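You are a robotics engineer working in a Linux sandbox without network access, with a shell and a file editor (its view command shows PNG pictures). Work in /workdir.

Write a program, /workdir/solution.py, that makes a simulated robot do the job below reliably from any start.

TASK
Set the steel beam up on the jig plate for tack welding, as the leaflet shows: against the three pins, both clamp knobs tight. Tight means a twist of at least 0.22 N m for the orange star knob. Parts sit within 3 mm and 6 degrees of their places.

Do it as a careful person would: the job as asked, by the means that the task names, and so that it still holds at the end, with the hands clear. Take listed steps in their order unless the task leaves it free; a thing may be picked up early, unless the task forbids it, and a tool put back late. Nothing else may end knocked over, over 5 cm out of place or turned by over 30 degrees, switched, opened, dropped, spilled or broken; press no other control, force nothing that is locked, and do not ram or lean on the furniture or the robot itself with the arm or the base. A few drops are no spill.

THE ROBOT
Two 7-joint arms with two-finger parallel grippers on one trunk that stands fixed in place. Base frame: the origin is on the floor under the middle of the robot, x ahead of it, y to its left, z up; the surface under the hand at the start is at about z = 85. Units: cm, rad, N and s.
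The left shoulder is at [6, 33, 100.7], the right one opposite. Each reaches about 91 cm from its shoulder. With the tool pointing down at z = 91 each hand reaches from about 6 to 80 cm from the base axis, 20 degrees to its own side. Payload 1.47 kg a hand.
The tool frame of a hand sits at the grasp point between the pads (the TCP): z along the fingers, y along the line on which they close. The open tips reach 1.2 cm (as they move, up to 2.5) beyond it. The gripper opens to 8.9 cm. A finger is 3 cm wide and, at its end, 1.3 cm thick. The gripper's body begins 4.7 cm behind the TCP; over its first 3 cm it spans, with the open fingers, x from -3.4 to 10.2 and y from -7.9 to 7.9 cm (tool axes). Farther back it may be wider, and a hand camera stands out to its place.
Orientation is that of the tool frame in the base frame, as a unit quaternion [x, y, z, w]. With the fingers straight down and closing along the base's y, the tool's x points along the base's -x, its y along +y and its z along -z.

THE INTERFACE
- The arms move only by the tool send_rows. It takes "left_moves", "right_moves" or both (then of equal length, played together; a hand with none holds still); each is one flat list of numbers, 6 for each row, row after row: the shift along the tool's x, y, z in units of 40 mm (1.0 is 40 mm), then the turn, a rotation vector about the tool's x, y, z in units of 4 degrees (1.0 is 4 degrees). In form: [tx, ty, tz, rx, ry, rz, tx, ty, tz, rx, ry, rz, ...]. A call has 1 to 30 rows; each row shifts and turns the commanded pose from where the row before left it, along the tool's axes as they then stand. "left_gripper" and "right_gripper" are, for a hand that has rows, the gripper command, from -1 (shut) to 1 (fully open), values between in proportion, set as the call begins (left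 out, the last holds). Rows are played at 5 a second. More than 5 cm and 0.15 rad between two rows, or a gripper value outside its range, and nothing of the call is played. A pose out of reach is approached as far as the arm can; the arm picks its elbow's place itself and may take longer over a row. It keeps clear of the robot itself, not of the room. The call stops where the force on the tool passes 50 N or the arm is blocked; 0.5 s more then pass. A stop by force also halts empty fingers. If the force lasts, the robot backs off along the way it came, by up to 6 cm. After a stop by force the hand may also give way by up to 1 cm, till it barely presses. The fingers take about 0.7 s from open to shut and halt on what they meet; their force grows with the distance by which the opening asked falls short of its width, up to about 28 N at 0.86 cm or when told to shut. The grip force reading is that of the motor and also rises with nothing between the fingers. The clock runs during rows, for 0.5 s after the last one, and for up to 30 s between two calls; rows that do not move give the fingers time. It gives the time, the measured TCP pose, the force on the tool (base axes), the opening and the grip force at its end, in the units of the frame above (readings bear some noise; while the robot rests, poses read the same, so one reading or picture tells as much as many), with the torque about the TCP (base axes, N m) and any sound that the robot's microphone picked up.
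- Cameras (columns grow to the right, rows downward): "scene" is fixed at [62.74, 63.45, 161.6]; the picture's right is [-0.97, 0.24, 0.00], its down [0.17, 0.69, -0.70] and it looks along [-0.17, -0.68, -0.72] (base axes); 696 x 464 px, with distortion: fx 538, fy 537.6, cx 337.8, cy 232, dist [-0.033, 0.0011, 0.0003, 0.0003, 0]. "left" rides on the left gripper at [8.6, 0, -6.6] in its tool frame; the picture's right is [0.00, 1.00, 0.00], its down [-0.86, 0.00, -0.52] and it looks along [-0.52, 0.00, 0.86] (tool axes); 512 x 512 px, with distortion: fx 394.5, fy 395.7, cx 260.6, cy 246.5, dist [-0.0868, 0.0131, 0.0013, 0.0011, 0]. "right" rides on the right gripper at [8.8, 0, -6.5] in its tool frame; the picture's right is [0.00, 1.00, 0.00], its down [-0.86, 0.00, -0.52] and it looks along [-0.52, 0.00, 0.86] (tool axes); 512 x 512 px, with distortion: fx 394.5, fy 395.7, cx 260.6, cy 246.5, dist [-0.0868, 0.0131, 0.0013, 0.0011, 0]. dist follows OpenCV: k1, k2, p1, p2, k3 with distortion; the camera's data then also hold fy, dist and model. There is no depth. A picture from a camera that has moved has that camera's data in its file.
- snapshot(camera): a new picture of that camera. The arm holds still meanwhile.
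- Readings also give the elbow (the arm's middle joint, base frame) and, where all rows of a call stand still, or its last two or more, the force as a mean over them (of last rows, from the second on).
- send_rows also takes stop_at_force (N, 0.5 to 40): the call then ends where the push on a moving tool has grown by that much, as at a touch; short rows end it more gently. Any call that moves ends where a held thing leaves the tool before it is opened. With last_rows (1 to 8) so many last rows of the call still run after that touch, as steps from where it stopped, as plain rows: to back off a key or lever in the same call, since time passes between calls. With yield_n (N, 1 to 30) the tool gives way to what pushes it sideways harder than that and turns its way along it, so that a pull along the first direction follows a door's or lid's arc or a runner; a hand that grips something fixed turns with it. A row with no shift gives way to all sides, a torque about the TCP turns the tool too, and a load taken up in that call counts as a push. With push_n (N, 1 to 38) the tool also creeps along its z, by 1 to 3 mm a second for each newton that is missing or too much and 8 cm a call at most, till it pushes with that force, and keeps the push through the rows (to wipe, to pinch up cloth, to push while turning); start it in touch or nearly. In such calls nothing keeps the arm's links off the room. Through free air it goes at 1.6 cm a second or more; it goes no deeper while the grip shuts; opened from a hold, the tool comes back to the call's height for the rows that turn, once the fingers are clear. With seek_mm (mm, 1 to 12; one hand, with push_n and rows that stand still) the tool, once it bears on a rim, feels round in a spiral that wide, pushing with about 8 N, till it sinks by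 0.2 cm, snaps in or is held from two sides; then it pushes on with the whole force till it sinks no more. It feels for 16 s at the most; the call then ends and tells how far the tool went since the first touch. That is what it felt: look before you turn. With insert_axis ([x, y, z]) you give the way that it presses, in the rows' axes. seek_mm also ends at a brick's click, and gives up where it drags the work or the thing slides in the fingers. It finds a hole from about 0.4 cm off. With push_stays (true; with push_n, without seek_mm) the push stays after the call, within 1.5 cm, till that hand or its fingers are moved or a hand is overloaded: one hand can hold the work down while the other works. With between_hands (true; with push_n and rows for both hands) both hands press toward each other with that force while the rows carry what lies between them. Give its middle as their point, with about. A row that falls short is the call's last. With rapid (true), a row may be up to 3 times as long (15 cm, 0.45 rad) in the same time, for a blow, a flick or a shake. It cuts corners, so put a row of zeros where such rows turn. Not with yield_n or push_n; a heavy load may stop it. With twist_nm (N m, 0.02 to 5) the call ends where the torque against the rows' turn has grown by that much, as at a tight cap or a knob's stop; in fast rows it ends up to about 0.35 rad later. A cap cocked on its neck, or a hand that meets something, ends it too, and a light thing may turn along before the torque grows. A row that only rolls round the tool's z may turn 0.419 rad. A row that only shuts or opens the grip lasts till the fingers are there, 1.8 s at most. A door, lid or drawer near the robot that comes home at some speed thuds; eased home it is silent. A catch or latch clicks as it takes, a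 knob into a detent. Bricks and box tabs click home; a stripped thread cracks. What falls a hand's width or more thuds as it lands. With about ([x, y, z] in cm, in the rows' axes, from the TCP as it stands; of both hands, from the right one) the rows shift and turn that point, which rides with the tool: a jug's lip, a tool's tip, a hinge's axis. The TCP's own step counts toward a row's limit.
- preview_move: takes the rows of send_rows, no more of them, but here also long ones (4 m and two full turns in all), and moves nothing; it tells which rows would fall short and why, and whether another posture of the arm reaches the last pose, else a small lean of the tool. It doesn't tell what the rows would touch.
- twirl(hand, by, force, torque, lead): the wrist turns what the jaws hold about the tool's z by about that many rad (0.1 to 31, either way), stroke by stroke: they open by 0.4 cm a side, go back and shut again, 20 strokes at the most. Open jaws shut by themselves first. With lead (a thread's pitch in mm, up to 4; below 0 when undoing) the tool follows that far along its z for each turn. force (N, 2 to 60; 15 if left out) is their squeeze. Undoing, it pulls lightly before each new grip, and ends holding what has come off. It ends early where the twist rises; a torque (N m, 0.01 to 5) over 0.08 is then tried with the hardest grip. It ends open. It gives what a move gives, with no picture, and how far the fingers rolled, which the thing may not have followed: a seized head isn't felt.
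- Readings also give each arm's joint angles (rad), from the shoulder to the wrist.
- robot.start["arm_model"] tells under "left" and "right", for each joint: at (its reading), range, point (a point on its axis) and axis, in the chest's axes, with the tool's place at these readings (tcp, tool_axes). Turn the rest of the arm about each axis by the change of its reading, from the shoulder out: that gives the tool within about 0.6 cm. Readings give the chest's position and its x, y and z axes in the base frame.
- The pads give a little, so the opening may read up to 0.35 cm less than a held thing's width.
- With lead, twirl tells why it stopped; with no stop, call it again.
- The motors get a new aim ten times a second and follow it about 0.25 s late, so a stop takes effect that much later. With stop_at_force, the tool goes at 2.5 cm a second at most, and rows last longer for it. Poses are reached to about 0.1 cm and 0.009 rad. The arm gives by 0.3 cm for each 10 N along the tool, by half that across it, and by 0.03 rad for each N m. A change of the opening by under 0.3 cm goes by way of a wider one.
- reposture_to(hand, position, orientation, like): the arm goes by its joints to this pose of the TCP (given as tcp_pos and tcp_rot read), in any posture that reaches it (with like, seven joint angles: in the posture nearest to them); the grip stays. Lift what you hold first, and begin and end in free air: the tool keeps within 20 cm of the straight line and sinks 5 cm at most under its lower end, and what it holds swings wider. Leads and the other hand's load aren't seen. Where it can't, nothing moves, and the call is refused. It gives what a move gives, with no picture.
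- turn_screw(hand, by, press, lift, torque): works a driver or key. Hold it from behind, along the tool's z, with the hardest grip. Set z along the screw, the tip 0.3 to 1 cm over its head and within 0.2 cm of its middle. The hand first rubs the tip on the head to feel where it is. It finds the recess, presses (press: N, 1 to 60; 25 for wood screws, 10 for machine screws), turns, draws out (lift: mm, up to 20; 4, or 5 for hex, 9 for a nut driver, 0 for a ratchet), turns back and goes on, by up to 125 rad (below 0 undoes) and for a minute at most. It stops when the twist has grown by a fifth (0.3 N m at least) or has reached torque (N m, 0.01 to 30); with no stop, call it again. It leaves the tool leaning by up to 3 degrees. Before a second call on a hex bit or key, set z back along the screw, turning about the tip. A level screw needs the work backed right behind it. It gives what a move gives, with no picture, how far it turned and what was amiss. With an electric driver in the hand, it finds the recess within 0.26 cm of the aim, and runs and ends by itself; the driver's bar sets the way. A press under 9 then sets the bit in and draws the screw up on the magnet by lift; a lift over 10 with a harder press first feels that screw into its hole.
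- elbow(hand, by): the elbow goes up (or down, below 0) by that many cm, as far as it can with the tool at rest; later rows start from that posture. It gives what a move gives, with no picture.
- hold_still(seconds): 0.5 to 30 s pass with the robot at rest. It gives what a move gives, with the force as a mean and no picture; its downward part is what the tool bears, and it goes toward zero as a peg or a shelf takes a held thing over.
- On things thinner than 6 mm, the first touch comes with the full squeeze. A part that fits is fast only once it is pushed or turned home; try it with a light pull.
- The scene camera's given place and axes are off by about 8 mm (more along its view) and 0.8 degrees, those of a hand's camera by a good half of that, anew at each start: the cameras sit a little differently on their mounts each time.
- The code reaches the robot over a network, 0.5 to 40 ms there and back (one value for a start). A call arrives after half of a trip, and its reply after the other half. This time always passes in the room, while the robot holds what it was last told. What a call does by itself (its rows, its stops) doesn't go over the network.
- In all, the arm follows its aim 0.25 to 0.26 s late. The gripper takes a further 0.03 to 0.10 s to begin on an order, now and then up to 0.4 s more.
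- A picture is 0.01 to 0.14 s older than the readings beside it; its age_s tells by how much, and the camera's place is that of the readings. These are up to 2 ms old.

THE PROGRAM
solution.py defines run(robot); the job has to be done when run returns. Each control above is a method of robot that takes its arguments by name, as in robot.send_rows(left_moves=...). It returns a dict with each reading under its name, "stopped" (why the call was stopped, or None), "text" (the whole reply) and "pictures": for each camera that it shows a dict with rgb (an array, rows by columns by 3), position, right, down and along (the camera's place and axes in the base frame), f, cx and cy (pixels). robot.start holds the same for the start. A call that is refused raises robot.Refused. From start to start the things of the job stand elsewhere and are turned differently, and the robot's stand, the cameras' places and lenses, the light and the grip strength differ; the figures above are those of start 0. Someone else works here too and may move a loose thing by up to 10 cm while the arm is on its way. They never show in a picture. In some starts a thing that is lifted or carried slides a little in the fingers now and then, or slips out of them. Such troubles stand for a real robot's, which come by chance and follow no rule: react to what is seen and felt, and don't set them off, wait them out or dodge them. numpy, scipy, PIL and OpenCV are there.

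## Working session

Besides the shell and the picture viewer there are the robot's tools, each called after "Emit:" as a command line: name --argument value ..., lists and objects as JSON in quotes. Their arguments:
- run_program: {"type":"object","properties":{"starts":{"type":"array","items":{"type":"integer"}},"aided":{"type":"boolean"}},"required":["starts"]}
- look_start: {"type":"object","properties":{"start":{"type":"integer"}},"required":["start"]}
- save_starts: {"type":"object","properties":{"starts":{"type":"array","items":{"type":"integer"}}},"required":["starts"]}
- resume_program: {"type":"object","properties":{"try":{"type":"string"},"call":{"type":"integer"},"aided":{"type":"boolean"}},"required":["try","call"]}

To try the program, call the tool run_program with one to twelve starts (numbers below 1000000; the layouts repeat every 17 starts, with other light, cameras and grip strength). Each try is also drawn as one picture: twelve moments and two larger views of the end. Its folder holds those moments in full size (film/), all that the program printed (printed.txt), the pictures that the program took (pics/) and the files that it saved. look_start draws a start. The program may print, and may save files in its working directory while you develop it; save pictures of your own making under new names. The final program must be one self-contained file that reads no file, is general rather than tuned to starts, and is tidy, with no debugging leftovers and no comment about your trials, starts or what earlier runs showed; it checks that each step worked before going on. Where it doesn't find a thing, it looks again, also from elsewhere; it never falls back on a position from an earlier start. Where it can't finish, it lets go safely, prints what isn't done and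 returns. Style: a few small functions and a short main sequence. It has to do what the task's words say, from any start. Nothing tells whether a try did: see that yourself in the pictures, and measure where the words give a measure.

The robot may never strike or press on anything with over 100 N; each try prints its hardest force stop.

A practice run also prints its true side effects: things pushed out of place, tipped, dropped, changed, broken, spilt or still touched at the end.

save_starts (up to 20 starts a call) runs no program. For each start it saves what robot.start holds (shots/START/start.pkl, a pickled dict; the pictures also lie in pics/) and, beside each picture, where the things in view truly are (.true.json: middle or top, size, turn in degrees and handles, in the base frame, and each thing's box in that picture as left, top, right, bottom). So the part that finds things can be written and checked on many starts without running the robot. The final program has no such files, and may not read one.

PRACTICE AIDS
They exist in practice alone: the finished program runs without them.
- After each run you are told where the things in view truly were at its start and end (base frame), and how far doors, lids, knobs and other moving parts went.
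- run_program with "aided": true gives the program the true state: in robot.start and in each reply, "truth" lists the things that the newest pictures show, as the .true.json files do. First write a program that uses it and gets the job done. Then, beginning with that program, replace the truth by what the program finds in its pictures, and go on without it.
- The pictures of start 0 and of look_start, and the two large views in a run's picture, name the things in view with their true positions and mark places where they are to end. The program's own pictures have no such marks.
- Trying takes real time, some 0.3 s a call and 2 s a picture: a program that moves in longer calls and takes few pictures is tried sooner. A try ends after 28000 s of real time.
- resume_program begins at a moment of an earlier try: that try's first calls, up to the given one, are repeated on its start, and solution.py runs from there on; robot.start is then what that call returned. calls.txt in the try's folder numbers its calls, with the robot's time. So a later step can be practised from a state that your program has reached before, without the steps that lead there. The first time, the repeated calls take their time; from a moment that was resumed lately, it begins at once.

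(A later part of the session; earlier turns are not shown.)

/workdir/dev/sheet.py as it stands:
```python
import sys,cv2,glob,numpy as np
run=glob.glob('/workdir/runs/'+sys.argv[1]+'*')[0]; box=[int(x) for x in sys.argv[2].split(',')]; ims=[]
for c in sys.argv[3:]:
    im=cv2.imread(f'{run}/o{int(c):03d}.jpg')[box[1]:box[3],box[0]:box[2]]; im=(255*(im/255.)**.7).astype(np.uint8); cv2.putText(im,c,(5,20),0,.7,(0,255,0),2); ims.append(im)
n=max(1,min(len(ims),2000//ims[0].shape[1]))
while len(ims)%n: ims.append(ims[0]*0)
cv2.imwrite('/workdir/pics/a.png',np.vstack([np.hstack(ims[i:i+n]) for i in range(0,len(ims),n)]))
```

Emit:
run_program --starts '[22,23,25,26]' --aided true

```text
start 22: the program ran to its end; ended at 1228 s after 480 calls; force stops 5, the hardest at 50 N; side effects: jig web is still touched; picture: runs/019_start22/film.png
truly, at the start (base frame, cm): jig plate middle [78.0, 17.1, 87.8], turned 133.0 degrees; black locating pin middle [62.9, 8.5, 87.8], turned -135.0 degrees; black locating pin middle [59.0, 4.5, 87.8], turned -135.0 degrees; black locating pin middle [55.0, 0.6, 87.8], turned -135.0 degrees; wide flange middle [73.5, -12.0, 88.2], turned -135.0 degrees; notched web middle [68.7, -7.2, 88.2], turned -135.0 degrees; blued gusset middle [63.6, -21.2, 87.6], turned -45.0 degrees; blued gusset middle [60.1, -24.7, 87.6], turned -45.0 degrees; narrow flange middle [65.3, -3.7, 88.2], turned -135.0 degrees; silver heel post middle [66.8, 4.6, 87.7], turned -135.0 degrees; gold clamp strap middle [55.5, -13.1, 88.2], turned -135.0 degrees; silver heel post middle [62.9, 0.6, 87.7], turned -135.0 degrees; gold clamp strap middle [52.0, -16.6, 88.2], turned -135.0 degrees; orange star knob middle [50.1, -4.8, 88.3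], turned -135.0 degrees; orange star knob middle [45.3, -9.6, 88.3], turned -135.0 degrees; jig parts board middle [61.9, -8.8, 86.7], turned -135.0 degrees
truly, at the end (base frame, cm): jig plate middle [75.8, 22.7, 87.7], turned 132.0 degrees; black locating pin middle [73.5, 13.9, 87.6], turned -142.0 degrees; black locating pin middle [66.9, 21.4, 87.4], turned -127.0 degrees; black locating pin middle [80.6, 13.5, 87.7], turned -151.0 degrees; wide flange middle [73.3, 20.3, 87.0], turned -48.0 degrees; notched web middle [69.0, -7.4, 88.3], turned -136.0 degrees; narrow flange middle [65.5, -3.9, 88.2], turned -135.0 degrees; silver heel post middle [67.3, 4.3, 87.7], turned -136.0 degrees; silver heel post middle [63.2, 0.4, 87.7], turned -140.0 degrees; gold clamp strap middle [52.1, -16.6, 88.2], turned -136.0 degrees; orange star knob middle [50.3, -4.8, 88.3], turned -135.0 degrees; jig parts board middle [62.1, -9.0, 86.7], turned -136.0 degrees; jig leaflet middle [93.3, -15.5, 98.3], turned -135.0 degrees
Trying again: the fingers did not close on the wide flange.
Trying again: the fingers did not close on the wide flange.
Trying again: the fingers did not close on the wide flange.
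Trying again: the fingers did not close on the wide flange.
Trying again: the fingers did not close on the wide flange.
Trying again: the left hand did not get where it was going.
Trying again: the wide flange does not lie as it should.
Trying again: the jig plate is not where it was.
Trying again: the fingers met something beside the web.
end t 1227.80 calls 480 real 1742.46 cpu 340.41

start 23: the program ran to its end; ended at 1613 s after 805 calls; force stops 0; side effects: none; picture: runs/019_start23/film.png
truly, at the start (base frame, cm): jig plate middle [73.9, 14.1, 87.8], turned 59.0 degrees; black locating pin middle [52.3, 5.0, 87.8], turned -135.0 degrees; black locating pin middle [48.4, 1.0, 87.8], turned -135.0 degrees; black locating pin middle [44.4, -3.0, 87.8], turned -135.0 degrees; wide flange middle [62.9, -15.5, 88.2], turned -135.0 degrees; notched web middle [58.1, -10.7, 88.2], turned -135.0 degrees; blued gusset middle [53.0, -24.7, 87.6], turned -45.0 degrees; blued gusset middle [49.5, -28.3, 87.6], turned -45.0 degrees; narrow flange middle [54.7, -7.3, 88.2], turned -135.0 degrees; silver heel post middle [56.2, 1.1, 87.7], turned -135.0 degrees; gold clamp strap middle [44.9, -16.6, 88.2], turned -135.0 degrees; silver heel post middle [52.3, -2.9, 87.7], turned -135.0 degrees; gold clamp strap middle [41.4, -20.2, 88.2], turned -135.0 degrees; orange star knob middle [39.7, -6.8, 88.3], turned 27.0 degrees; orange star knob middle [32.8, -14.1, 88.3], turned 172.0 degrees; jig parts board middle [51.3, -12.4, 86.7], turned -135.0 degrees
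truly, at the end (base frame, cm): jig plate middle [73.9, 14.1, 87.8], turned 59.0 degrees; black locating pin middle [64.9, 13.7, 87.7], turned -124.0 degrees; black locating pin middle [70.1, 22.3, 87.7], turned -110.0 degrees; black locating pin middle [66.5, 6.8, 87.7], turned -122.0 degrees; wide flange middle [70.9, 15.9, 87.2], turned -121.0 degrees; notched web middle [70.9, 15.9, 89.7], turned -121.0 degrees; blued gusset middle [67.1, 9.5, 89.7], turned -31.0 degrees; blued gusset middle [74.8, 22.2, 89.7], turned -31.0 degrees; narrow flange middle [70.9, 15.9, 92.2], turned -122.0 degrees; silver heel post middle [77.7, 5.9, 87.6], turned -122.0 degrees; gold clamp strap middle [74.3, 8.0, 88.7], turned 58.0 degrees; silver heel post middle [82.9, 14.4, 87.6], turned -91.0 degrees; gold clamp strap middle [79.5, 16.6, 88.7], turned 59.0 degrees; orange star knob middle [73.4, 8.5, 91.2], turned -69.0 degrees; orange star knob middle [78.6, 17.1, 91.2], turned 21.0 degrees
truly, parts that move: teaching monitor turns from -8 (shut) to 3 (open) degrees: 0 at the start, 0 to 0 on the way, 0 at the end
Trying again: the star knob does not get tight.
Trying again: the star knob does not get tight.
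The beam is set up against the pins and both knobs are tight.
end t 1613.30 calls 805 real 2748.16 cpu 145.82

start 25: the program ran to its end; ended at 1749 s after 583 calls; force stops 2, the hardest at 52 N; side effects: none; picture: runs/019_start25/film.png
truly, at the start (base frame, cm): jig plate middle [77.8, 14.2, 87.8], turned -135.0 degrees; black locating pin middle [55.9, 8.5, 87.8], turned -135.0 degrees; black locating pin middle [51.9, 4.5, 87.8], turned -135.0 degrees; black locating pin middle [47.9, 0.6, 87.8], turned -135.0 degrees; wide flange middle [66.5, -12.0, 88.2], turned -135.0 degrees; notched web middle [61.7, -7.2, 88.2], turned -135.0 degrees; blued gusset middle [56.6, -21.2, 87.6], turned -45.0 degrees; blued gusset middle [53.0, -24.7, 87.6], turned -45.0 degrees; narrow flange middle [58.2, -3.7, 88.2], turned -135.0 degrees; silver heel post middle [59.7, 4.6, 87.7], turned -135.0 degrees; gold clamp strap middle [48.5, -13.1, 88.2], turned -135.0 degrees; silver heel post middle [55.8, 0.6, 87.7], turned -135.0 degrees; gold clamp strap middle [44.9, -16.6, 88.2], turned -135.0 degrees; orange star knob middle [43.0, -4.8, 88.3], turned -135.0 degrees; orange star knob middle [37.3, -8.4, 88.3], turned -129.0 degrees; jig parts board middle [54.8, -8.8, 86.7], turned -135.0 degrees
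truly, at the end (base frame, cm): jig plate middle [72.5, 19.2, 87.8], turned -133.0 degrees; black locating pin middle [81.4, 17.7, 87.7], turned -77.0 degrees; black locating pin middle [74.6, 10.4, 87.7], turned -122.0 degrees; black locating pin middle [81.1, 24.8, 87.7], turned -101.0 degrees; wide flange middle [75.1, 16.9, 87.2], turned 47.0 degrees; notched web middle [75.1, 16.9, 89.7], turned -133.0 degrees; blued gusset middle [80.1, 22.3, 89.7], turned -43.0 degrees; blued gusset middle [70.0, 11.5, 89.7], turned -44.0 degrees; narrow flange middle [58.3, -3.9, 88.2], turned -136.0 degrees; silver heel post middle [47.5, -3.8, 89.1], turned -11.0 degrees; gold clamp strap middle [48.5, -13.1, 88.2], turned -134.0 degrees; silver heel post middle [55.9, 0.5, 87.7], turned -139.0 degrees; gold clamp strap middle [44.9, -16.6, 88.2], turned -135.0 degrees; orange star knob middle [43.0, -4.8, 88.3], turned -135.0 degrees; orange star knob middle [37.3, -8.4, 88.3], turned -129.0 degrees
truly, parts that move: teaching monitor turns from -8 (shut) to 3 (open) degrees: 0 at the start, 0 to 0 on the way, 0 at the end
Trying again: the fingers did not close on the wide flange.
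Trying again: the fingers did not close on the wide flange.
Trying again: the fingers did not close on the wide flange.
Trying again: the wide flange slipped from the fingers.
Trying again: the wide flange does not lie as it should.
Trying again: the wide flange slipped from the fingers.
Trying again: the fingers did not close on the web.
Stopped: it found no way there; nothing moved. The heel post is not set in. The heel post is not set in. The clamp strap is not set in. The clamp strap is not set in. The star knob is not set in. The star knob is not set in. The narrow flange is not set in.
end t 1749.20 calls 582 real 2600.58 cpu 703.31

start 26: the program ran to its end; ended at 3665 s after 1539 calls; force stops 1, the hardest at 50 N; side effects: none; picture: runs/019_start26/film.png
truly, at the start (base frame, cm): jig plate middle [74.8, 19.4, 87.8], turned 74.0 degrees; black locating pin middle [52.3, 12.0, 87.8], turned -135.0 degrees; black locating pin middle [48.4, 8.1, 87.8], turned -135.0 degrees; black locating pin middle [44.4, 4.1, 87.8], turned -135.0 degrees; wide flange middle [62.9, -8.5, 88.2], turned -135.0 degrees; notched web middle [58.1, -3.7, 88.2], turned -135.0 degrees; blued gusset middle [53.0, -17.7, 87.6], turned -45.0 degrees; blued gusset middle [49.5, -21.2, 87.6], turned -45.0 degrees; narrow flange middle [54.7, -0.2, 88.2], turned -135.0 degrees; silver heel post middle [56.2, 8.1, 87.7], turned -135.0 degrees; gold clamp strap middle [44.9, -9.6, 88.2], turned -135.0 degrees; silver heel post middle [52.3, 4.2, 87.7], turned -135.0 degrees; gold clamp strap middle [41.4, -13.1, 88.2], turned -135.0 degrees; orange star knob middle [40.9, 0.6, 88.3], turned 26.0 degrees; orange star knob middle [34.6, -6.1, 88.3],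 turned -135.0 degrees; jig parts board middle [51.3, -5.3, 86.7], turned -135.0 degrees
truly, at the end (base frame, cm): jig plate middle [72.3, 20.5, 87.8], turned 79.0 degrees; black locating pin middle [64.0, 17.0, 87.7], turned -112.0 degrees; black locating pin middle [65.8, 26.8, 87.7], turned -106.0 degrees; black locating pin middle [68.0, 11.1, 87.7], turned -112.0 degrees; wide flange middle [69.2, 21.0, 87.2], turned -102.0 degrees; notched web middle [69.2, 21.1, 89.7], turned -102.0 degrees; blued gusset middle [67.7, 13.8, 89.7], turned -12.0 degrees; blued gusset middle [70.7, 28.3, 89.7], turned -12.0 degrees; narrow flange middle [69.3, 21.1, 92.2], turned -102.0 degrees; silver heel post middle [78.7, 14.2, 87.6], turned -112.0 degrees; gold clamp strap middle [74.8, 15.0, 88.7], turned 79.0 degrees; silver heel post middle [80.6, 24.0, 87.6], turned -101.0 degrees; gold clamp strap middle [76.7, 24.8, 88.7], turned 79.0 degrees; orange star knob middle [73.8, 15.1, 91.5], turned -82.0 degrees; orange star knob middle [75.7, 24.9, 91.2], turned 86.0 degrees; jig leaflet middle [82.7, -12.0, 98.3], turned -135.0 degrees
truly, parts that move: teaching monitor turns from -8 (shut) to 3 (open) degrees: 0 at the start, 0 to 0 on the way, 0 at the end
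Trying again: the star knob slipped from the fingers.
Trying again: the star knob does not lie as it should.
Trying again: the star knob cannot be set in as it is held.
Trying again: the star knob does not get tight.
Trying again: the fingers did not close on the star knob.
Trying again: the star knob does not get tight.
Trying again: the star knob slipped from the fingers.
Trying again: the narrow flange does not go in.
Stopped: the beam has moved off the pins.
end t 3665.20 calls 1539 real 7346.41 cpu 595.60
```

```bash
cd /workdir/dev; ./lg 019_start22 | sed -n '8,200p' | grep -v '^relocate\|^candid\|^lined\|^beam\|^load' | cut -c1-170 | head -90
```

```text
pull ((-5 -2.50) [-2.82  1.03  0.  ]) expect [75.18 18.12 86.9 ] 132.83
pushed [ 0.1  0.2 -0.7] [ 0.48 -0.24  0.07]
pull ((-5 -2.50) [-2.82  1.03  0.  ]) expect [75.06 18.11 86.9 ] 132.82
pushed [0.6 0.6 0.7] [-0.04 -0.12  0.34]
pull ((-5 -2.50) [-2.82  1.03  0.  ]) expect [75.   18.15 86.9 ] 132.80
pushed [ 0.9 -0.9  0.3] [-0.49 -0.12  0.61]
pull ((-5 -2.50) [-2.82  1.03  0.  ]) expect [74.87 18.2  86.9 ] 132.77
pushed [0.  0.  0.1] [-0.41  0.08  0.23]
pull ((5 -2.50) [0.87 4.92 0.  ]) expect [78.   21.98 86.9 ] 127.76
pushed [0.5 0.3 0.8] [0.27 0.99 0.28]
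pull ((5 -2.50) [-0.52  2.95  0.  ]) expect [77.32 21.2  86.9 ] 130.25
pushed [ 0.  -0.4  0.9] [-0.56  1.13  0.3 ]
pull ((-5 -2.50) [-2.82  1.03  0.  ]) expect [75.14 20.45 86.9 ] 129.42
pushed [ 0.3  0.7 -0.4] [-1.92  0.28  1.05]
pull ((-5 -2.50) [-2.3   1.93  0.  ]) expect [75.01 21.23 86.9 ] 131.92
pushed [ 0.1 -0.2  0.5] [-2.4   1.27  0.69]
pull ((-5 -2.50) [-1.5  0.   0. ]) expect [74.69 20.3  86.9 ] 131.36
pushed [ 0.  -0.5  1.1] [-1.17  0.05  0.6 ]
pull ((-5 -2.50) [-1.5  0.   0. ]) expect [74.2 20.3 86.9] 133.10
pushed [0.6 0.  0.7] [-1.06  0.33  0.59]
pull ((-5 -2.50) [-1.5  0.   0. ]) expect [73.95 20.26 86.9 ] 133.76
pushed [ 0.5 -0.6  0.7] [-1.17  0.38  0.65]
pull ((5 -2.50) [1.5 2.6 0. ]) expect [76.19 22.57 86.9 ] 129.79
pushed [ 0.8  0.2 -0.5] [1.59 2.3  0.05]
=== step 0 locating pin call 137 t 332.30 cpu 67.13
plan locating pin left 0.73 width 2.46 final [ 62.81   8.41  90.25   4.95  -4.95 248.45] NoneType
take locating pin [-0.01 -0.02  0.  ] 0.78
gripped [-0.01 -0.09  0.01] 2.49 [0.4 1.1 0. ] False
lower [-0.03 -0.02  0.95] [-0.2 -0.1 -2.5] True
push {'seek_mm': 4} [73.57 13.96 86.85] [-0.4 -0.2 -0.8]
lower [-0.01  0.   -0.06] [-3.7 -0.2  3.9] False
confirm locating pin [ 0.01 -0.05  0.01] [-1.45  0.61  0.  ] 0.76
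=== step 1 locating pin call 154 t 363.30 cpu 68.95
plan locating pin left 0.01 width 2.46 final [ 58.95   4.57  90.07  -0.    -0.   238.27] NoneType
take locating pin [ 0.06 -0.01  0.  ] 0.80
gripped [ 0.02  0.   -0.06] 2.51 [-0.2 -0.7  0.4] False
lower [-0.02 -0.14  0.89] [-1.7  1.2 -0.8] True
push {'seek_mm': 4} [66.9  21.4  86.64] [-0.5 -0.4  1.2]
lower [-0.05 -0.16 -0.26] [-0.8  0.6  3.2] False
confirm locating pin [-0.08  0.02  0.  ] [-1.1  0.5 -0. ] 0.69
=== step 2 locating pin call 170 t 387.30 cpu 70.96
plan locating pin left 2.11 width 2.46 final [ 54.4    0.46  90.46   5.19 -19.31 228.96] NoneType
take locating pin [0.06 0.01 0.  ] 0.83
gripped [ 0.11 -0.03  0.01] 2.49 [ 0.8 -0.4 -0.6] False
lower [ 0.06 -0.02  0.01] [-0.1  0.2  5.4] False
confirm locating pin [-0.03 -0.03  0.04] [-0.18  0.82 -0.  ] 0.85
=== step 3 wide flange call 183 t 409.50 cpu 73.11
plan wide flange right 12.49 width 5.60  [ 71.41 -14.13  90.1   -0.    -0.   208.99] ndarray
gripped [ 0.03  0.05 -0.07] 5.61 [-1.6  0.5  0.8] False
lay down [ -5.94 -10.92   0.6 ] [ 56.21   1.04  89.27  -0.    -0.   190.89]
lower [-0.05 -0.03 -0.02] [-0.1 -0.3 -2.7] True
examine wide flange [58.27  3.19 87.23] tilt 178.01 0.92 True
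plan wide flange right 10.62 width 5.60  [ 56.09   1.11  89.47  -1.16  -1.61 190.73] ndarray
gripped [-0.05 -0.02 -0.01] 0.00 [-2.4  1.   7.2] False
PRINT Trying again: the fingers did not close on the wide flange.
examine wide flange [58.74  2.93 87.27] tilt 2.66 0.86 True
=== step 3 wide flange call 227 t 544.30 cpu 113.03
plan wide flange left 13.67 width 5.60  [56.55  0.86 89.51 -1.65 -2.09 77.78] ndarray
take wide flange [ 0.   -0.05  0.  ] 0.86
gripped [ 0.03  0.01 -0.08] 0.01 [-2.2  2.   8.4] False
PRINT Trying again: the fingers did not close on the wide flange.
examine wide flange [59.35  2.44 87.24] tilt 2.64 0.84 True
=== step 3 wide flange call 255 t 619.50 cpu 141.99
plan wide flange right 13.70 width 5.60  [ 57.29   0.25  89.49  -1.51  -2.17 195.86] ndarray
gripped [ 0.02 -0.01 -0.1 ] 0.00 [ 1.2 -2.7  7.2] False
PRINT Trying again: the fingers did not close on the wide flange.
examine wide flange [59.52  2.59 87.26] tilt 3.54 0.81 True
=== step 3 wide flange call 283 t 712.40 cpu 176.89
plan wide flange left 12.13 width 5.60  [57.47  0.38 89.49 -1.9  -2.98 82.1 ] ndarray
take wide flange [-0.03 -0.02  0.  ] 0.81
gripped [ 0.02  0.01 -0.05] 3.36 [-21.6  13.9  14. ] False
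PRINT Trying again: the fingers did not close on the wide flange.
examine wide flange [59.65  2.44 87.23] tilt 3.89 0.83 True
=== step 3 wide flange call 312 t 790.30 cpu 207.52
plan wide flange left 14.70 width 5.60  [ 57.76   0.09  89.47  -1.99  -3.34 266.34] ndarray
take wide flange [ 0.03 -0.04  0.  ] 0.74
gripped [0.04 0.04 0.02] 3.66 [-22.   12.2  13.5] False
PRINT Trying again: the fingers did not close on the wide flange.
PRINT Trying again: the left hand did not get where it was going.
examine wide flange [59.78  2.23 87.23] tilt 4.18 0.82 True
=== step 3 wide flange call 343 t 880.00 cpu 241.80
rough ((0.73 right 6.40 [ 58.18  -0.45  89.06  -0.    -0.   194.63]))
gripped [ 0.03  0.04 -0.04] 5.72 [-5.4  2.4  2.7] False
lay down [-5.71  9.97  0.93] [ 70.92 -14.2   90.11   0.16   0.49 195.54]
lower [-0.02 -0.14  0.14] [ 1.  -0.2 -2.3] True
examine wide flange [ 73.4  -12.8   88.53] tilt 13.51 0.28 True
PRINT Trying again: the wide flange does not lie as it should.
examine heel post [63.37  0.11 87.97] tilt 19.89 0.74 True
examine wide flange [ 73.2  -12.86  88.2 ] tilt 0.00 0.80 True
=== step 3 wide flange call 386 t 1015.80 cpu 291.88
```

```bash
cd /workdir/dev; wc -l /tmp/t22.txt; grep -c ROUGH /tmp/t22.txt; grep -c FAIL /tmp/t22.txt; grep -c LOOP /tmp/t22.txt; grep 'FAIL\|LOOP' /tmp/t22.txt | cut -c1-150; grep ROUGH /tmp/t22.txt | awk '{print $3,$4}' | sort | uniq -c; awk '{print $NF}' /tmp/t22.txt | sort -n | uniq -c | tail -8
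```

```text
442 /tmp/t22.txt
79
5
0
14 0 heel post b[-29.5   5.1   1.6] p[3.  5.1] up[-0.1 -1.   0. ] FAIL 2s
185 6 heel post b[-18.   -7.4  -0.9] p[-13.7   7.3] up[-0.3  1.   0. ] FAIL 2s
193 6 star knob b[-31.7  -8.4   1.8] p[-1.2  1.6] up[-0. -0.  1.] FAIL 1s
267 9 heel post b[-17.2  -3.6  -0.9] p[-14.5   6.6] up[-1.  -0.3  0. ] FAIL 1s
346 12 gusset b[-32.1  -0.1   0.8] p[1.  6.5] up[ 1.  -0.2  0.1] FAIL 1s
      5 clamp strap
      1 gusset b[-16.5
      1 gusset b[-16.7
      1 gusset b[-17.1
      2 gusset b[-18.1
      1 gusset b[-18.2
      1 gusset b[-19.9
      1 gusset b[-20.
      1 gusset b[-23.1
      1 gusset b[-23.3
      1 gusset b[-25.7
      1 gusset b[-27.9
      1 gusset b[-31.6
      1 gusset b[-9.
      1 gusset b[3.8
     10 heel post
      5 locating pin
      7 narrow flange
     14 star knob
      1 web b[-13.8
      1 web b[-14.2
      1 web b[-14.8
      1 web b[-20.
      1 web b[-22.2
      1 web b[-24.7
      1 web b[-26.1
      1 web b[-27.
      1 web b[-28.8
      1 web b[-29.1
      1 web b[-31.4
      1 web b[-7.8
     11 wide flange
      3 28s
      1 29s
      2 31s
      1 34s
      2 35s
      1 37s
      1 41s
      1 42s
```

```bash
cd /workdir/dev; ./lg 019_start22 '^pull' '^pushed' | head -14; ./lg 019_start22 '=== step 3' 'PRINT' | head -30; python sheet.py 019_start22 0,0,512,512 $(grep -B2 '^examine wide' ../runs/019_start22/log.txt | grep snapshot | head -2 | awk '{print substr($1,2)}')
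```

```text
pull ((-5 -2.50) [-2.82  1.03  0.  ]) expect [75.18 18.12 86.9 ] 132.83
travel 15 111.74
#20 t55.8 n18 {'g': -1.0} p[92.28, 11.58, 94.55] F[-0.3, 0.4, -0.6] T[0.01, 0.0, -0.03] w0.00 e104 
#21 t58.3 n8 {'stop_at_force': 8} p[92.11, 11.69, 90.11] F[0.1, 0.1, 0.0] T[0.02, 0.0, 0.0] w0.00 e103 
#22 t59.7 n8 {} p[91.95, 11.71, 90.09] F[2.0, 0.5, -0.5] T[-0.04, -0.02, 0.0] w0.00 e104 stops so far: 1, the hardest at 50 N | stopped in row 4 (left hand): the force on the tool passed its limit at 50 N (the readings a
#23 t60.8 n2 {} p[92.59, 11.45, 90.18] F[0.1, 0.2, -0.7] T[0.0, -0.02, -0.01] w0.00 e99 stops so far: 1, the hardest at 50 N
pushed [ 0.1  0.2 -0.7] [ 0.48 -0.24  0.07]
pull ((-5 -2.50) [-2.82  1.03  0.  ]) expect [75.06 18.11 86.9 ] 132.82
travel 8 103.47
#29 t77.1 n11 {'g': -1.0} p[92.05, 11.69, 94.72] F[-0.2, 0.0, 0.5] T[0.0, 0.02, 0.0] w0.02 e105 stops so far: 1, the hardest at 50 N
#30 t79.6 n8 {'stop_at_force': 8} p[92.07, 11.64, 90.04] F[-0.2, -0.6, -0.4] T[0.02, -0.01, -0.03] w0.02 e102 stops so far: 1, the hardest at 50 N
#31 t81.0 n8 {} p[91.34, 11.85, 90.49] F[0.9, -0.2, -0.6] T[-0.02, 0.01, -0.01] w0.02 e105 stops so far: 2, the hardest at 50 N | stopped in row 5 (left hand): the force on the tool passed its limit at 50 N (the readings
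#32 t82.0 n2 {} p[92.03, 11.52, 90.38] F[0.6, 0.6, 0.7] T[-0.05, 0.02, -0.02] w0.02 e103 stops so far: 2, the hardest at 50 N
pushed [0.6 0.6 0.7] [-0.04 -0.12  0.34]
=== step 3 wide flange call 183 t 409.50 cpu 73.11
plan wide flange right 12.49 width 5.60  [ 71.41 -14.13  90.1   -0.    -0.   208.99] ndarray
travel 19 114.68
#184 t419.4 n20 {} p[26.08, 46.82, 114.61] F[-0.1, -0.5, -0.9] T[0.0, 0.03, 0.01] w3.59 e125 stops so far: 8, the hardest at 50 N
travel 18 114.69
#185 t424.2 n19 {'right_gripper': 0.52} p[71.53, -14.04, 93.27] F[-0.2, 0.5, 0.3] T[0.03, 0.01, -0.02] w6.81 e116 stops so far: 8, the hardest at 50 N
#186 t426.2 n7 {'stop_at_force': 8} p[71.33, -14.19, 90.34] F[-0.3, 0.1, 0.1] T[-0.02, 0.02, -0.04] w6.81 e116 stops so far: 8, the hardest at 50 N
#187 t427.0 n1 {} p[71.47, -14.15, 90.17] F[0.8, -0.5, -0.2] T[0.02, -0.04, -0.02] w6.81 e116 stops so far: 8, the hardest at 50 N
#188 t428.6 n1 {'right_gripper': -1.0} p[71.44, -14.14, 90.15] F[-1.6, 0.5, 0.8] T[-0.03, 0.33, -0.09] w5.61 e116 stops so far: 8, the hardest at 50 N
gripped [ 0.03  0.05 -0.07] 5.61 [-1.6  0.5  0.8] False
#189 t430.1 n4 {'stop_at_force': 25} p[71.44, -14.19, 92.21] F[1.0, 0.3, -3.4] T[-0.11, 0.08, -0.04] w5.61 e116 stops so far: 8, the hardest at 50 N
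lay down [ -5.94 -10.92   0.6 ] [ 56.21   1.04  89.27  -0.    -0.   190.89]
travel 13 94.54
#190 t434.8 n17 {} p[56.26, 1.15, 91.25] F[0.7, -0.3, -4.1] T[-0.1, 0.09, -0.02] w5.61 e124 stops so far: 8, the hardest at 50 N
#191 t436.1 n4 {'stop_at_force': 7} p[56.14, 1.02, 90.31] F[0.1, 0.7, -4.7] T[-0.09, 0.05, -0.02] w5.61 e123 stops so far: 8, the hardest at 50 N
#192 t438.3 n26 {'stop_at_force': 7} p[56.16, 1.01, 89.26] F[-0.1, -0.3, -2.7] T[0.03, 0.01, -0.02] w5.61 e123 stops so far: 8, the hardest at 50 N | stopped in row 8 (right hand): touch
lower [-0.05 -0.03 -0.02] [-0.1 -0.3 -2.7] True
#193 t439.2 n1 {'right_gripper': 0.52} p[56.16, 1.02, 89.27] F[-0.2, 0.0, 0.2] T[-0.02, 0.01, -0.01] w6.78 e123 stops so far: 8, the hardest at 50 N
#194 t440.4 n3 {} p[56.14, 0.98, 91.26] F[0.2, 0.5, -0.6] T[-0.02, 0.0, 0.01] w6.80 e123 stops so far: 8, the hardest at 50 N
travel 18 114.68
#195 t445.0 n19 {} p[25.94, -47.1, 114.64] F[0.0, 0.2, 0.0] T[-0.01, -0.01, 0.0] w6.80 e123 stops so far: 8, the hardest at 50 N
travel 16 114.61
#196 t449.7 n17 {'g': 1.0} p[61.64, 6.05, 102.99] F[-0.1, -0.2, -0.1] T[0.02, 0.02, 0.01] w8.88 e123 stops so far: 8, the hardest at 50 N
travel 21 103.14
#198 t455.1 n22 {'g': 1.0} p[57.66, -1.6, 103.11] F[0.9, 0.0, -0.5] T[0.03, 0.01, -0.02] w8.88 e122 stops so far: 8, the hardest at 50 N
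examine wide flange [58.27  3.19 87.23] tilt 178.01 0.92 True
plan wide flange right 10.62 width 5.60  [ 56.09   1.11  89.47  -1.16  -1.61 190.73] ndarray
travel 17 114.68
#200 t463.1 n19 {} p[26.09, 47.09, 114.75] F[0.3, 0.9, -0.5] T[-0.01, -0.02, -0.01] w8.88 e126 stops so far: 8, the hardest at 50 N
travel 18 114.64
```

View /workdir/pics/a.png

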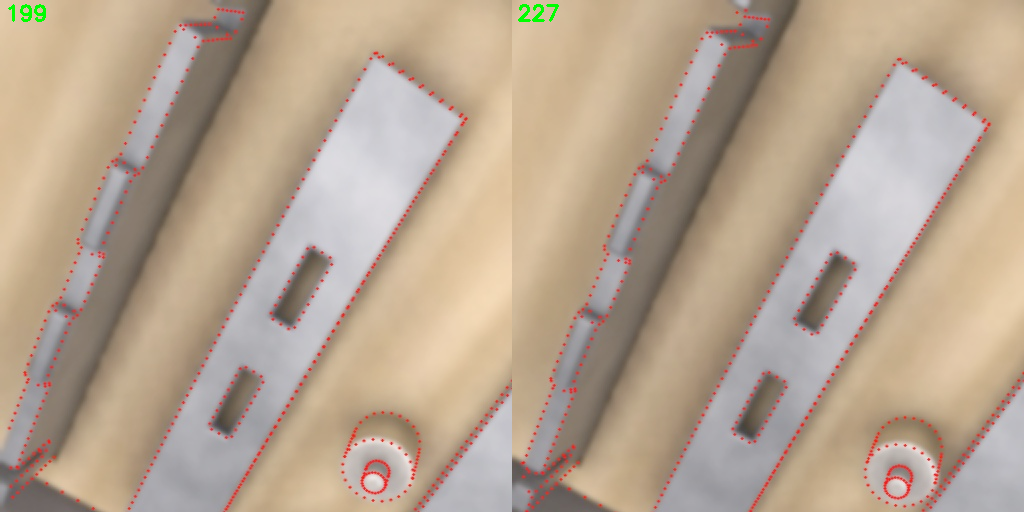

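```bash
cd /workdir/dev; ./lg 019_start22 '^pull ((5' '^pushed' | grep -v '^travel' | cut -c1-190 | head -14; ./lg 019_start22 'call 386' | grep -v '^travel\|^relocate\|^candid\|^follow\|^found' | sed 's/stops so far[^|]*//' | cut -c1-170 | grep -v "n[0-9]* {} p.*w8\.\|'g': 1.0" | head -70
```

```text
pull ((5 -2.50) [0.87 4.92 0.  ]) expect [78.   21.98 86.9 ] 127.76
#56 t144.5 n13 {'g': -1.0} p[75.43, 20.27, 94.68] F[-0.1, 0.0, 0.4] T[0.0, 0.0, 0.01] w0.00 e113 stops so far: 4, the hardest at 50 N
#57 t147.0 n9 {'stop_at_force': 8} p[75.6, 20.19, 90.36] F[0.6, 0.0, 0.1] T[-0.03, 0.02, 0.0] w0.00 e113 stops so far: 4, the hardest at 50 N
#58 t150.4 n12 {} p[75.89, 21.95, 90.65] F[-1.2, -0.2, 0.6] T[0.0, 0.05, -0.01] w0.00 e113 stops so far: 5, the hardest at 50 N | stopped in row 12 (left hand): the arm was blocked (hand on 
#59 t151.4 n2 {} p[75.87, 21.18, 90.64] F[0.5, 0.3, 0.8] T[-0.02, 0.0, 0.0] w0.00 e112 stops so far: 5, the hardest at 50 N
pushed [0.5 0.3 0.8] [0.27 0.99 0.28]
pull ((5 -2.50) [-0.52  2.95  0.  ]) expect [77.32 21.2  86.9 ] 130.25
#65 t168.1 n10 {'g': -1.0} p[76.78, 21.39, 94.77] F[0.2, 0.5, -0.4] T[0.02, 0.02, 0.0] w0.00 e112 stops so far: 5, the hardest at 50 N
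#66 t170.6 n9 {'stop_at_force': 8} p[76.87, 21.15, 90.57] F[0.2, 0.3, 0.5] T[0.0, 0.02, 0.02] w0.00 e113 stops so far: 5, the hardest at 50 N
#67 t172.7 n8 {} p[76.09, 22.03, 90.53] F[-3.2, -26.3, 0.9] T[-0.03, -0.07, -0.04] w0.00 e115 stops so far: 5, the hardest at 50 N
#68 t174.9 n6 {} p[76.09, 23.19, 90.9] F[0.3, -0.8, 0.3] T[0.02, -0.02, -0.03] w0.00 e115 stops so far: 6, the hardest at 50 N | stopped in row 6 (left hand): the arm was blocked (hand on so
#69 t175.9 n2 {} p[76.31, 22.28, 90.87] F[0.0, -0.4, 0.9] T[0.02, -0.01, -0.01] w0.00 e115 stops so far: 6, the hardest at 50 N
pushed [ 0.  -0.4  0.9] [-0.56  1.13  0.3 ]
pull ((5 -2.50) [1.5 2.6 0. ]) expect [76.19 22.57 86.9 ] 129.79
=== step 3 wide flange call 386 t 1015.80 cpu 291.88
plan wide flange right 14.57 width 5.60 final [ 71.93 -13.66  90.1    0.    -0.    15.63] ndarray
#388 t1031.7 n26 {'right_gripper': 0.52} p[71.82, -13.69, 93.57] F[-0.7, -0.2, 0.0] T[-0.01, 0.0, 0.02] w6.82 e115 
#389 t1033.9 n7 {'stop_at_force': 8} p[72.0, -13.63, 90.14] F[-0.4, -0.3, -0.6] T[0.01, -0.03, 0.02] w6.82 e115 
#390 t1035.5 n1 {'right_gripper': -1.0} p[71.96, -13.61, 90.12] F[0.5, 0.9, -0.2] T[-0.09, 0.17, 0.07] w5.58 e115 
gripped [-0.07 -0.01 -0.04] 5.58 [ 0.5  0.9 -0.2] False
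#391 t1036.8 n4 {'stop_at_force': 25} p[71.95, -13.7, 92.01] F[0.9, 0.6, -3.9] T[-0.03, 0.09, 0.01] w5.58 e115 
lay down [ -7.02 -12.66  -0.  ] [ 59.29   6.06  89.24  -0.    -0.   188.03]
#392 t1043.9 n30 {} p[59.27, 6.13, 91.62] F[0.8, -0.9, -4.5] T[0.06, -0.04, -0.02] w5.58 e119 
#393 t1044.8 n1 {} p[59.27, 6.07, 91.35] F[-0.3, 0.1, -4.0] T[0.05, -0.04, 0.0] w5.58 e118 
#394 t1046.2 n4 {'stop_at_force': 7} p[59.35, 6.11, 90.26] F[-0.8, 0.6, -3.6] T[0.05, -0.06, 0.01] w5.58 e119 
#395 t1048.6 n26 {'stop_at_force': 7} p[59.34, 6.09, 89.22] F[-0.6, -0.3, -2.1] T[0.15, -0.13, 0.03] w5.58 e118 | stopped in row 9 (right hand): touch
lower [ 0.05  0.04 -0.03] [-0.6 -0.3 -2.1] True
#396 t1049.5 n1 {'right_gripper': 0.52} p[59.24, 6.04, 89.22] F[0.4, 0.2, 0.1] T[0.03, -0.01, -0.04] w6.76 e119 
#397 t1050.7 n3 {} p[59.27, 5.97, 91.37] F[-0.2, -0.2, 0.2] T[-0.05, -0.03, -0.02] w6.81 e119 
#398 t1055.7 n21 {} p[26.0, -46.83, 114.99] F[-0.6, 0.4, 0.2] T[0.0, 0.03, -0.01] w6.81 e126 
examine wide flange [58.31  5.16 87.3 ] tilt 0.00 0.94 True
plan wide flange left 0.31 width 5.60 final [58.31  5.16 89.2  -0.   -0.   72.15] NoneType
#403 t1069.4 n9 {'g': 0.52} p[58.3, 5.15, 92.73] F[-0.5, 0.3, -0.3] T[0.01, 0.0, -0.01] w6.81 e124 
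take wide flange [-0.   -0.04  0.  ] 0.84
#405 t1071.8 n7 {'stop_at_force': 8} p[58.37, 5.03, 89.22] F[-0.4, 0.0, -0.8] T[0.02, 0.01, 0.0] w6.81 e124 
#406 t1073.3 n1 {'g': -1.0} p[58.32, 5.01, 89.24] F[-0.7, -0.1, 0.1] T[0.2, -0.21, -0.01] w5.58 e124 
gripped [ 0.02 -0.11 -0.02] 5.58 [-0.7 -0.1  0.1] False
#407 t1074.8 n5 {'stop_at_force': 25} p[58.35, 5.04, 91.18] F[0.9, 0.6, -4.7] T[0.0, 0.0, 0.01] w5.58 e124 
#408 t1079.1 n17 {} p[73.31, 20.78, 90.73] F[1.0, 0.8, -3.4] T[-0.02, 0.03, 0.02] w5.58 e116 
load [-0.05  0.02  0.07] [-0.01 -0.34  0.03] px 1.65 0.50 0.73
#410 t1080.4 n1 {'stop_at_force': 7} p[73.3, 20.86, 90.23] F[0.4, 0.2, -3.8] T[-0.04, 0.02, -0.01] w5.58 e116 
#411 t1081.2 n1 {'stop_at_force': 7} p[73.25, 20.74, 89.93] F[-0.5, -0.3, -5.2] T[-0.01, 0.01, 0.02] w5.58 e116 
#412 t1081.9 n1 {'stop_at_force': 7} p[73.19, 20.87, 89.79] F[-0.8, -0.1, -4.6] T[0.01, 0.0, -0.01] w5.58 e116 
#413 t1082.7 n1 {'stop_at_force': 7} p[73.3, 20.88, 89.61] F[0.4, -0.6, -3.9] T[-0.02, 0.0, 0.02] w5.58 e115 
#414 t1083.4 n1 {'stop_at_force': 7} p[73.24, 20.82, 89.47] F[-0.1, -0.7, -4.8] T[-0.02, -0.01, -0.01] w5.58 e116 
lined up [-0.01 -0.02  0.05] [-0.26 -0.01 -0.4 ] False
#415 t1084.9 n5 {'stop_at_force': 7} p[73.29, 20.9, 88.97] F[-1.2, 0.6, 0.5] T[-0.17, -0.3, 0.0] w5.58 e116 
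lower [ 0.06  0.05 -0.15] [-1.2  0.6  0.5] False
#416 t1085.7 n1 {} p[73.19, 20.9, 88.98] F[-0.9, 0.3, 1.1] T[-0.18, -0.29, -0.02] w5.58 e116 
#417 t1088.0 n9 {'stop_at_force': 10} p[72.9, 20.67, 88.98] F[7.8, 5.5, -1.9] T[-0.03, -0.17, -0.4] w5.58 e117 
slide [ 0.41  3.42 -0.14] [ 7.8  5.5 -1.9] False
#418 t1091.0 n11 {'stop_at_force': 10} p[73.31, 20.26, 88.97] F[1.7, 1.4, -2.8] T[-0.13, -0.13, -0.07] w5.58 e116 | stopped in row 11 (left hand): touch
slide [-0.16  3.42 -0.15] [ 1.7  1.4 -2.8] True
#419 t1092.0 n1 {'g': 0.52} p[73.32, 20.25, 88.99] F[0.1, 0.5, 0.2] T[0.04, 0.02, -0.02] w6.74 e116 
#420 t1093.1 n3 {} p[73.36, 20.26, 91.1] F[-0.2, -0.5, -0.4] T[0.0, 0.02, -0.01] w6.74 e115 
PRINT Trying again: the jig plate is not where it was.
#422 t1094.3 n1 {'g': 0.78} p[73.35, 20.28, 91.08] F[0.4, -0.5, -0.1] T[-0.04, 0.02, 0.01] w7.95 e115 
#423 t1095.5 n1 {'right_gripper': 0.79} p[26.01, -46.81, 114.98] F[0.0, 0.0, 0.1] T[0.0, -0.03, -0.03] w7.94 e126 
#424 t1097.1 n4 {} p[26.0, -47.1, 114.75] F[0.5, -0.9, -0.2] T[0.03, -0.01, -0.01] w7.98 e126 
examine wide flange [73.25 20.3  86.95] tilt 0.00 0.94 True
=== step 3 wide flange call 444 t 1161.90 cpu 330.18
plan wide flange left 26.74 width 5.60  [ 73.25  20.3   89.22  -0.    -0.   142.76] ndarray
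#445 t1167.5 n8 {'g': 0.52} p[73.01, 20.25, 92.23] F[0.4, 0.1, 0.3] T[-0.01, 0.02, -0.02] w6.74 e116 
take wide flange [-0.01 -0.02  0.  ] 0.91
#447 t1169.7 n7 {'stop_at_force': 8} p[73.41, 20.28, 89.33] F[-0.4, -0.1, 0.8] T[0.04, 0.01, 0.02] w6.74 e115 
#448 t1170.5 n1 {} p[73.23, 20.29, 89.26] F[-0.6, -0.1, -0.5] T[0.0, -0.04, -0.02] w6.74 e116 
#449 t1172.1 n1 {'g': -1.0} p[73.25, 20.31, 89.25] F[-1.7, -0.2, 2.8] T[0.19, 0.41, 0.09] w5.59 e116 
gripped [-0.02  0.   -0.04] 5.59 [-1.7 -0.2  2.8] False
#450 t1173.5 n4 {'stop_at_force': 25} p[73.19, 20.35, 91.27] F[0.3, 0.2, -3.9] T[0.04, -0.03, -0.03] w5.59 e116 
lay down [ -7.94 -12.68   0.6 ] [58.93  5.72 89.61  0.    0.   71.51]
#451 t1177.9 n17 {} p[58.98, 5.62, 91.58] F[0.5, -0.6, -3.8] T[0.01, 0.0, -0.01] w5.59 e124 
load [-0.01  0.04 -0.01] [-0.01 -0.27  0.18] px 2.11 0.70 0.79
#453 t1179.5 n4 {'stop_at_force': 7} p[58.93, 5.8, 90.6] F[-0.5, 0.6, -4.5] T[0.0, -0.02, -0.02] w5.59 e124 
#454 t1181.9 n25 {'stop_at_force': 7} p[58.99, 5.86, 89.54] F[0.2, -0.6, -1.7] T[-0.1, 0.16, 0.0] w5.59 e124 | stopped in row 9 (left hand): touch
lower [ 0.06  0.15 -0.07] [ 0.2 -0.6 -1.7] True
#455 t1182.8 n1 {'g': 0.52} p[59.0, 5.87, 89.56] F[0.0, -0.6, 0.8] T[0.01, 0.01, 0.02] w6.72 e124 
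#456 t1184.0 n3 {} p[58.96, 5.9, 91.22] F[0.2, -1.1, 0.2] T[0.0, 0.0, 0.02] w6.72 e124 
examine wide flange [58.95  5.89 87.36] tilt 179.50 0.90 True
plan wide flange left 1.38 width 5.60 final [ 58.93   5.9   89.26  -0.05  -0.5  251.11] NoneType
#461 t1195.7 n6 {'g': 0.52} p[58.93, 6.09, 92.98] F[-0.8, -0.2, 0.0] T[-0.01, -0.02, 0.0] w6.75 e125 
take wide flange [ 0.04 -0.05  0.  ] 0.69
#463 t1198.3 n8 {'stop_at_force': 8} p[58.9, 5.67, 89.25] F[0.2, 0.0, 0.2] T[-0.01, 0.0, 0.01] w6.75 e124 
#464 t1199.0 n1 {} p[59.03, 5.87, 89.25] F[0.7, 0.8, -0.5] T[0.04, -0.01, 0.02] w6.75 e124 
#465 t1200.7 n1 {'g': -1.0} p[58.98, 5.84, 89.23] F[-0.1, 2.0, -0.4] T[-0.2, 0.23, 0.04] w5.60 e124 
```

```bash
cd /workdir/dev; grep -m3 -o 'stopped in row.*' ../runs/019_start22/log.txt | cut -c1-420; grep -o 'stopped in row [0-9]* (left hand): the arm was blocked.*' ../runs/019_start22/log.txt | cut -c1-400 | head -3; grep '^relocate jig\|^feel\|^line' ../runs/019_start22/log.txt | grep -v lined | head -24; ls ../runs/019_start22/film
```

```text
stopped in row 11 (left hand): touch
stopped in row 4 (left hand): the force on the tool passed its limit at 50 N (the readings are from after the stop); the commanded pose is now the measured one
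stopped in row 5 (left hand): the force on the tool passed its limit at 50 N (the readings are from after the stop); the commanded pose is now the measured one
stopped in row 12 (left hand): the arm was blocked (hand on something outside); the commanded pose is now the measured one
stopped in row 6 (left hand): the arm was blocked (hand on something outside); the commanded pose is now the measured one
stopped in row 3 (left hand): the arm was blocked (hand on something outside); the commanded pose is now the measured one
feel 86.90 [ 0.3 -1.   1.9] [ 69.15  19.13  89.34   0.01   0.16 276.05]
line -20.00 42.39 -19.60
line 17.70 64.52 17.20
relocate jig plate [77.88 17.08 86.9 ] 132.90 0.96
relocate jig plate [77.81 17.12 86.9 ] 132.87 0.95
relocate jig plate [77.69 17.17 86.9 ] 132.84 0.93
relocate jig plate [77.62 17.17 86.9 ] 132.81 0.95
relocate jig plate [77.28 17.42 86.9 ] 132.68 0.18
relocate jig plate [77.89 18.26 86.9 ] 130.76 0.97
relocate jig plate [77.89 18.56 86.9 ] 129.97 0.21
relocate jig plate [77.94 19.38 86.9 ] 129.89 0.95
relocate jig plate [77.39 19.5  86.9 ] 129.77 0.97
relocate jig plate [77.13 19.67 86.9 ] 129.87 0.15
relocate jig plate [76.14 20.18 86.9 ] 132.68 0.84
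relocate jig plate [75.66 20.19 86.9 ] 134.33 0.85
relocate jig plate [75.41 20.15 86.9 ] 134.95 0.86
relocate jig plate [75.19 20.11 86.9 ] 135.12 0.80
relocate jig plate [75.06 19.98 86.9 ] 134.45 0.08
relocate jig plate [75.8  22.69 86.9 ] 131.84 0.83
relocate jig plate [75.82 22.71 86.9 ] 131.86 0.79
relocate jig plate [75.81 22.7  86.9 ] 131.80 0.76
relocate jig plate [75.8  22.69 86.9 ] 131.84 0.77
relocate jig plate [75.8 22.7 86.9] 131.82 0.76
relocate jig plate [75.8  22.68 86.9 ] 131.85 0.80
00_0s.png
01_56s.png
02_83s.png
03_132s.png
04_196s.png
05_283s.png
06_350s.png
07_499s.png
08_747s.png
09_982s.png
10_1091s.png
11_1228s.png
```

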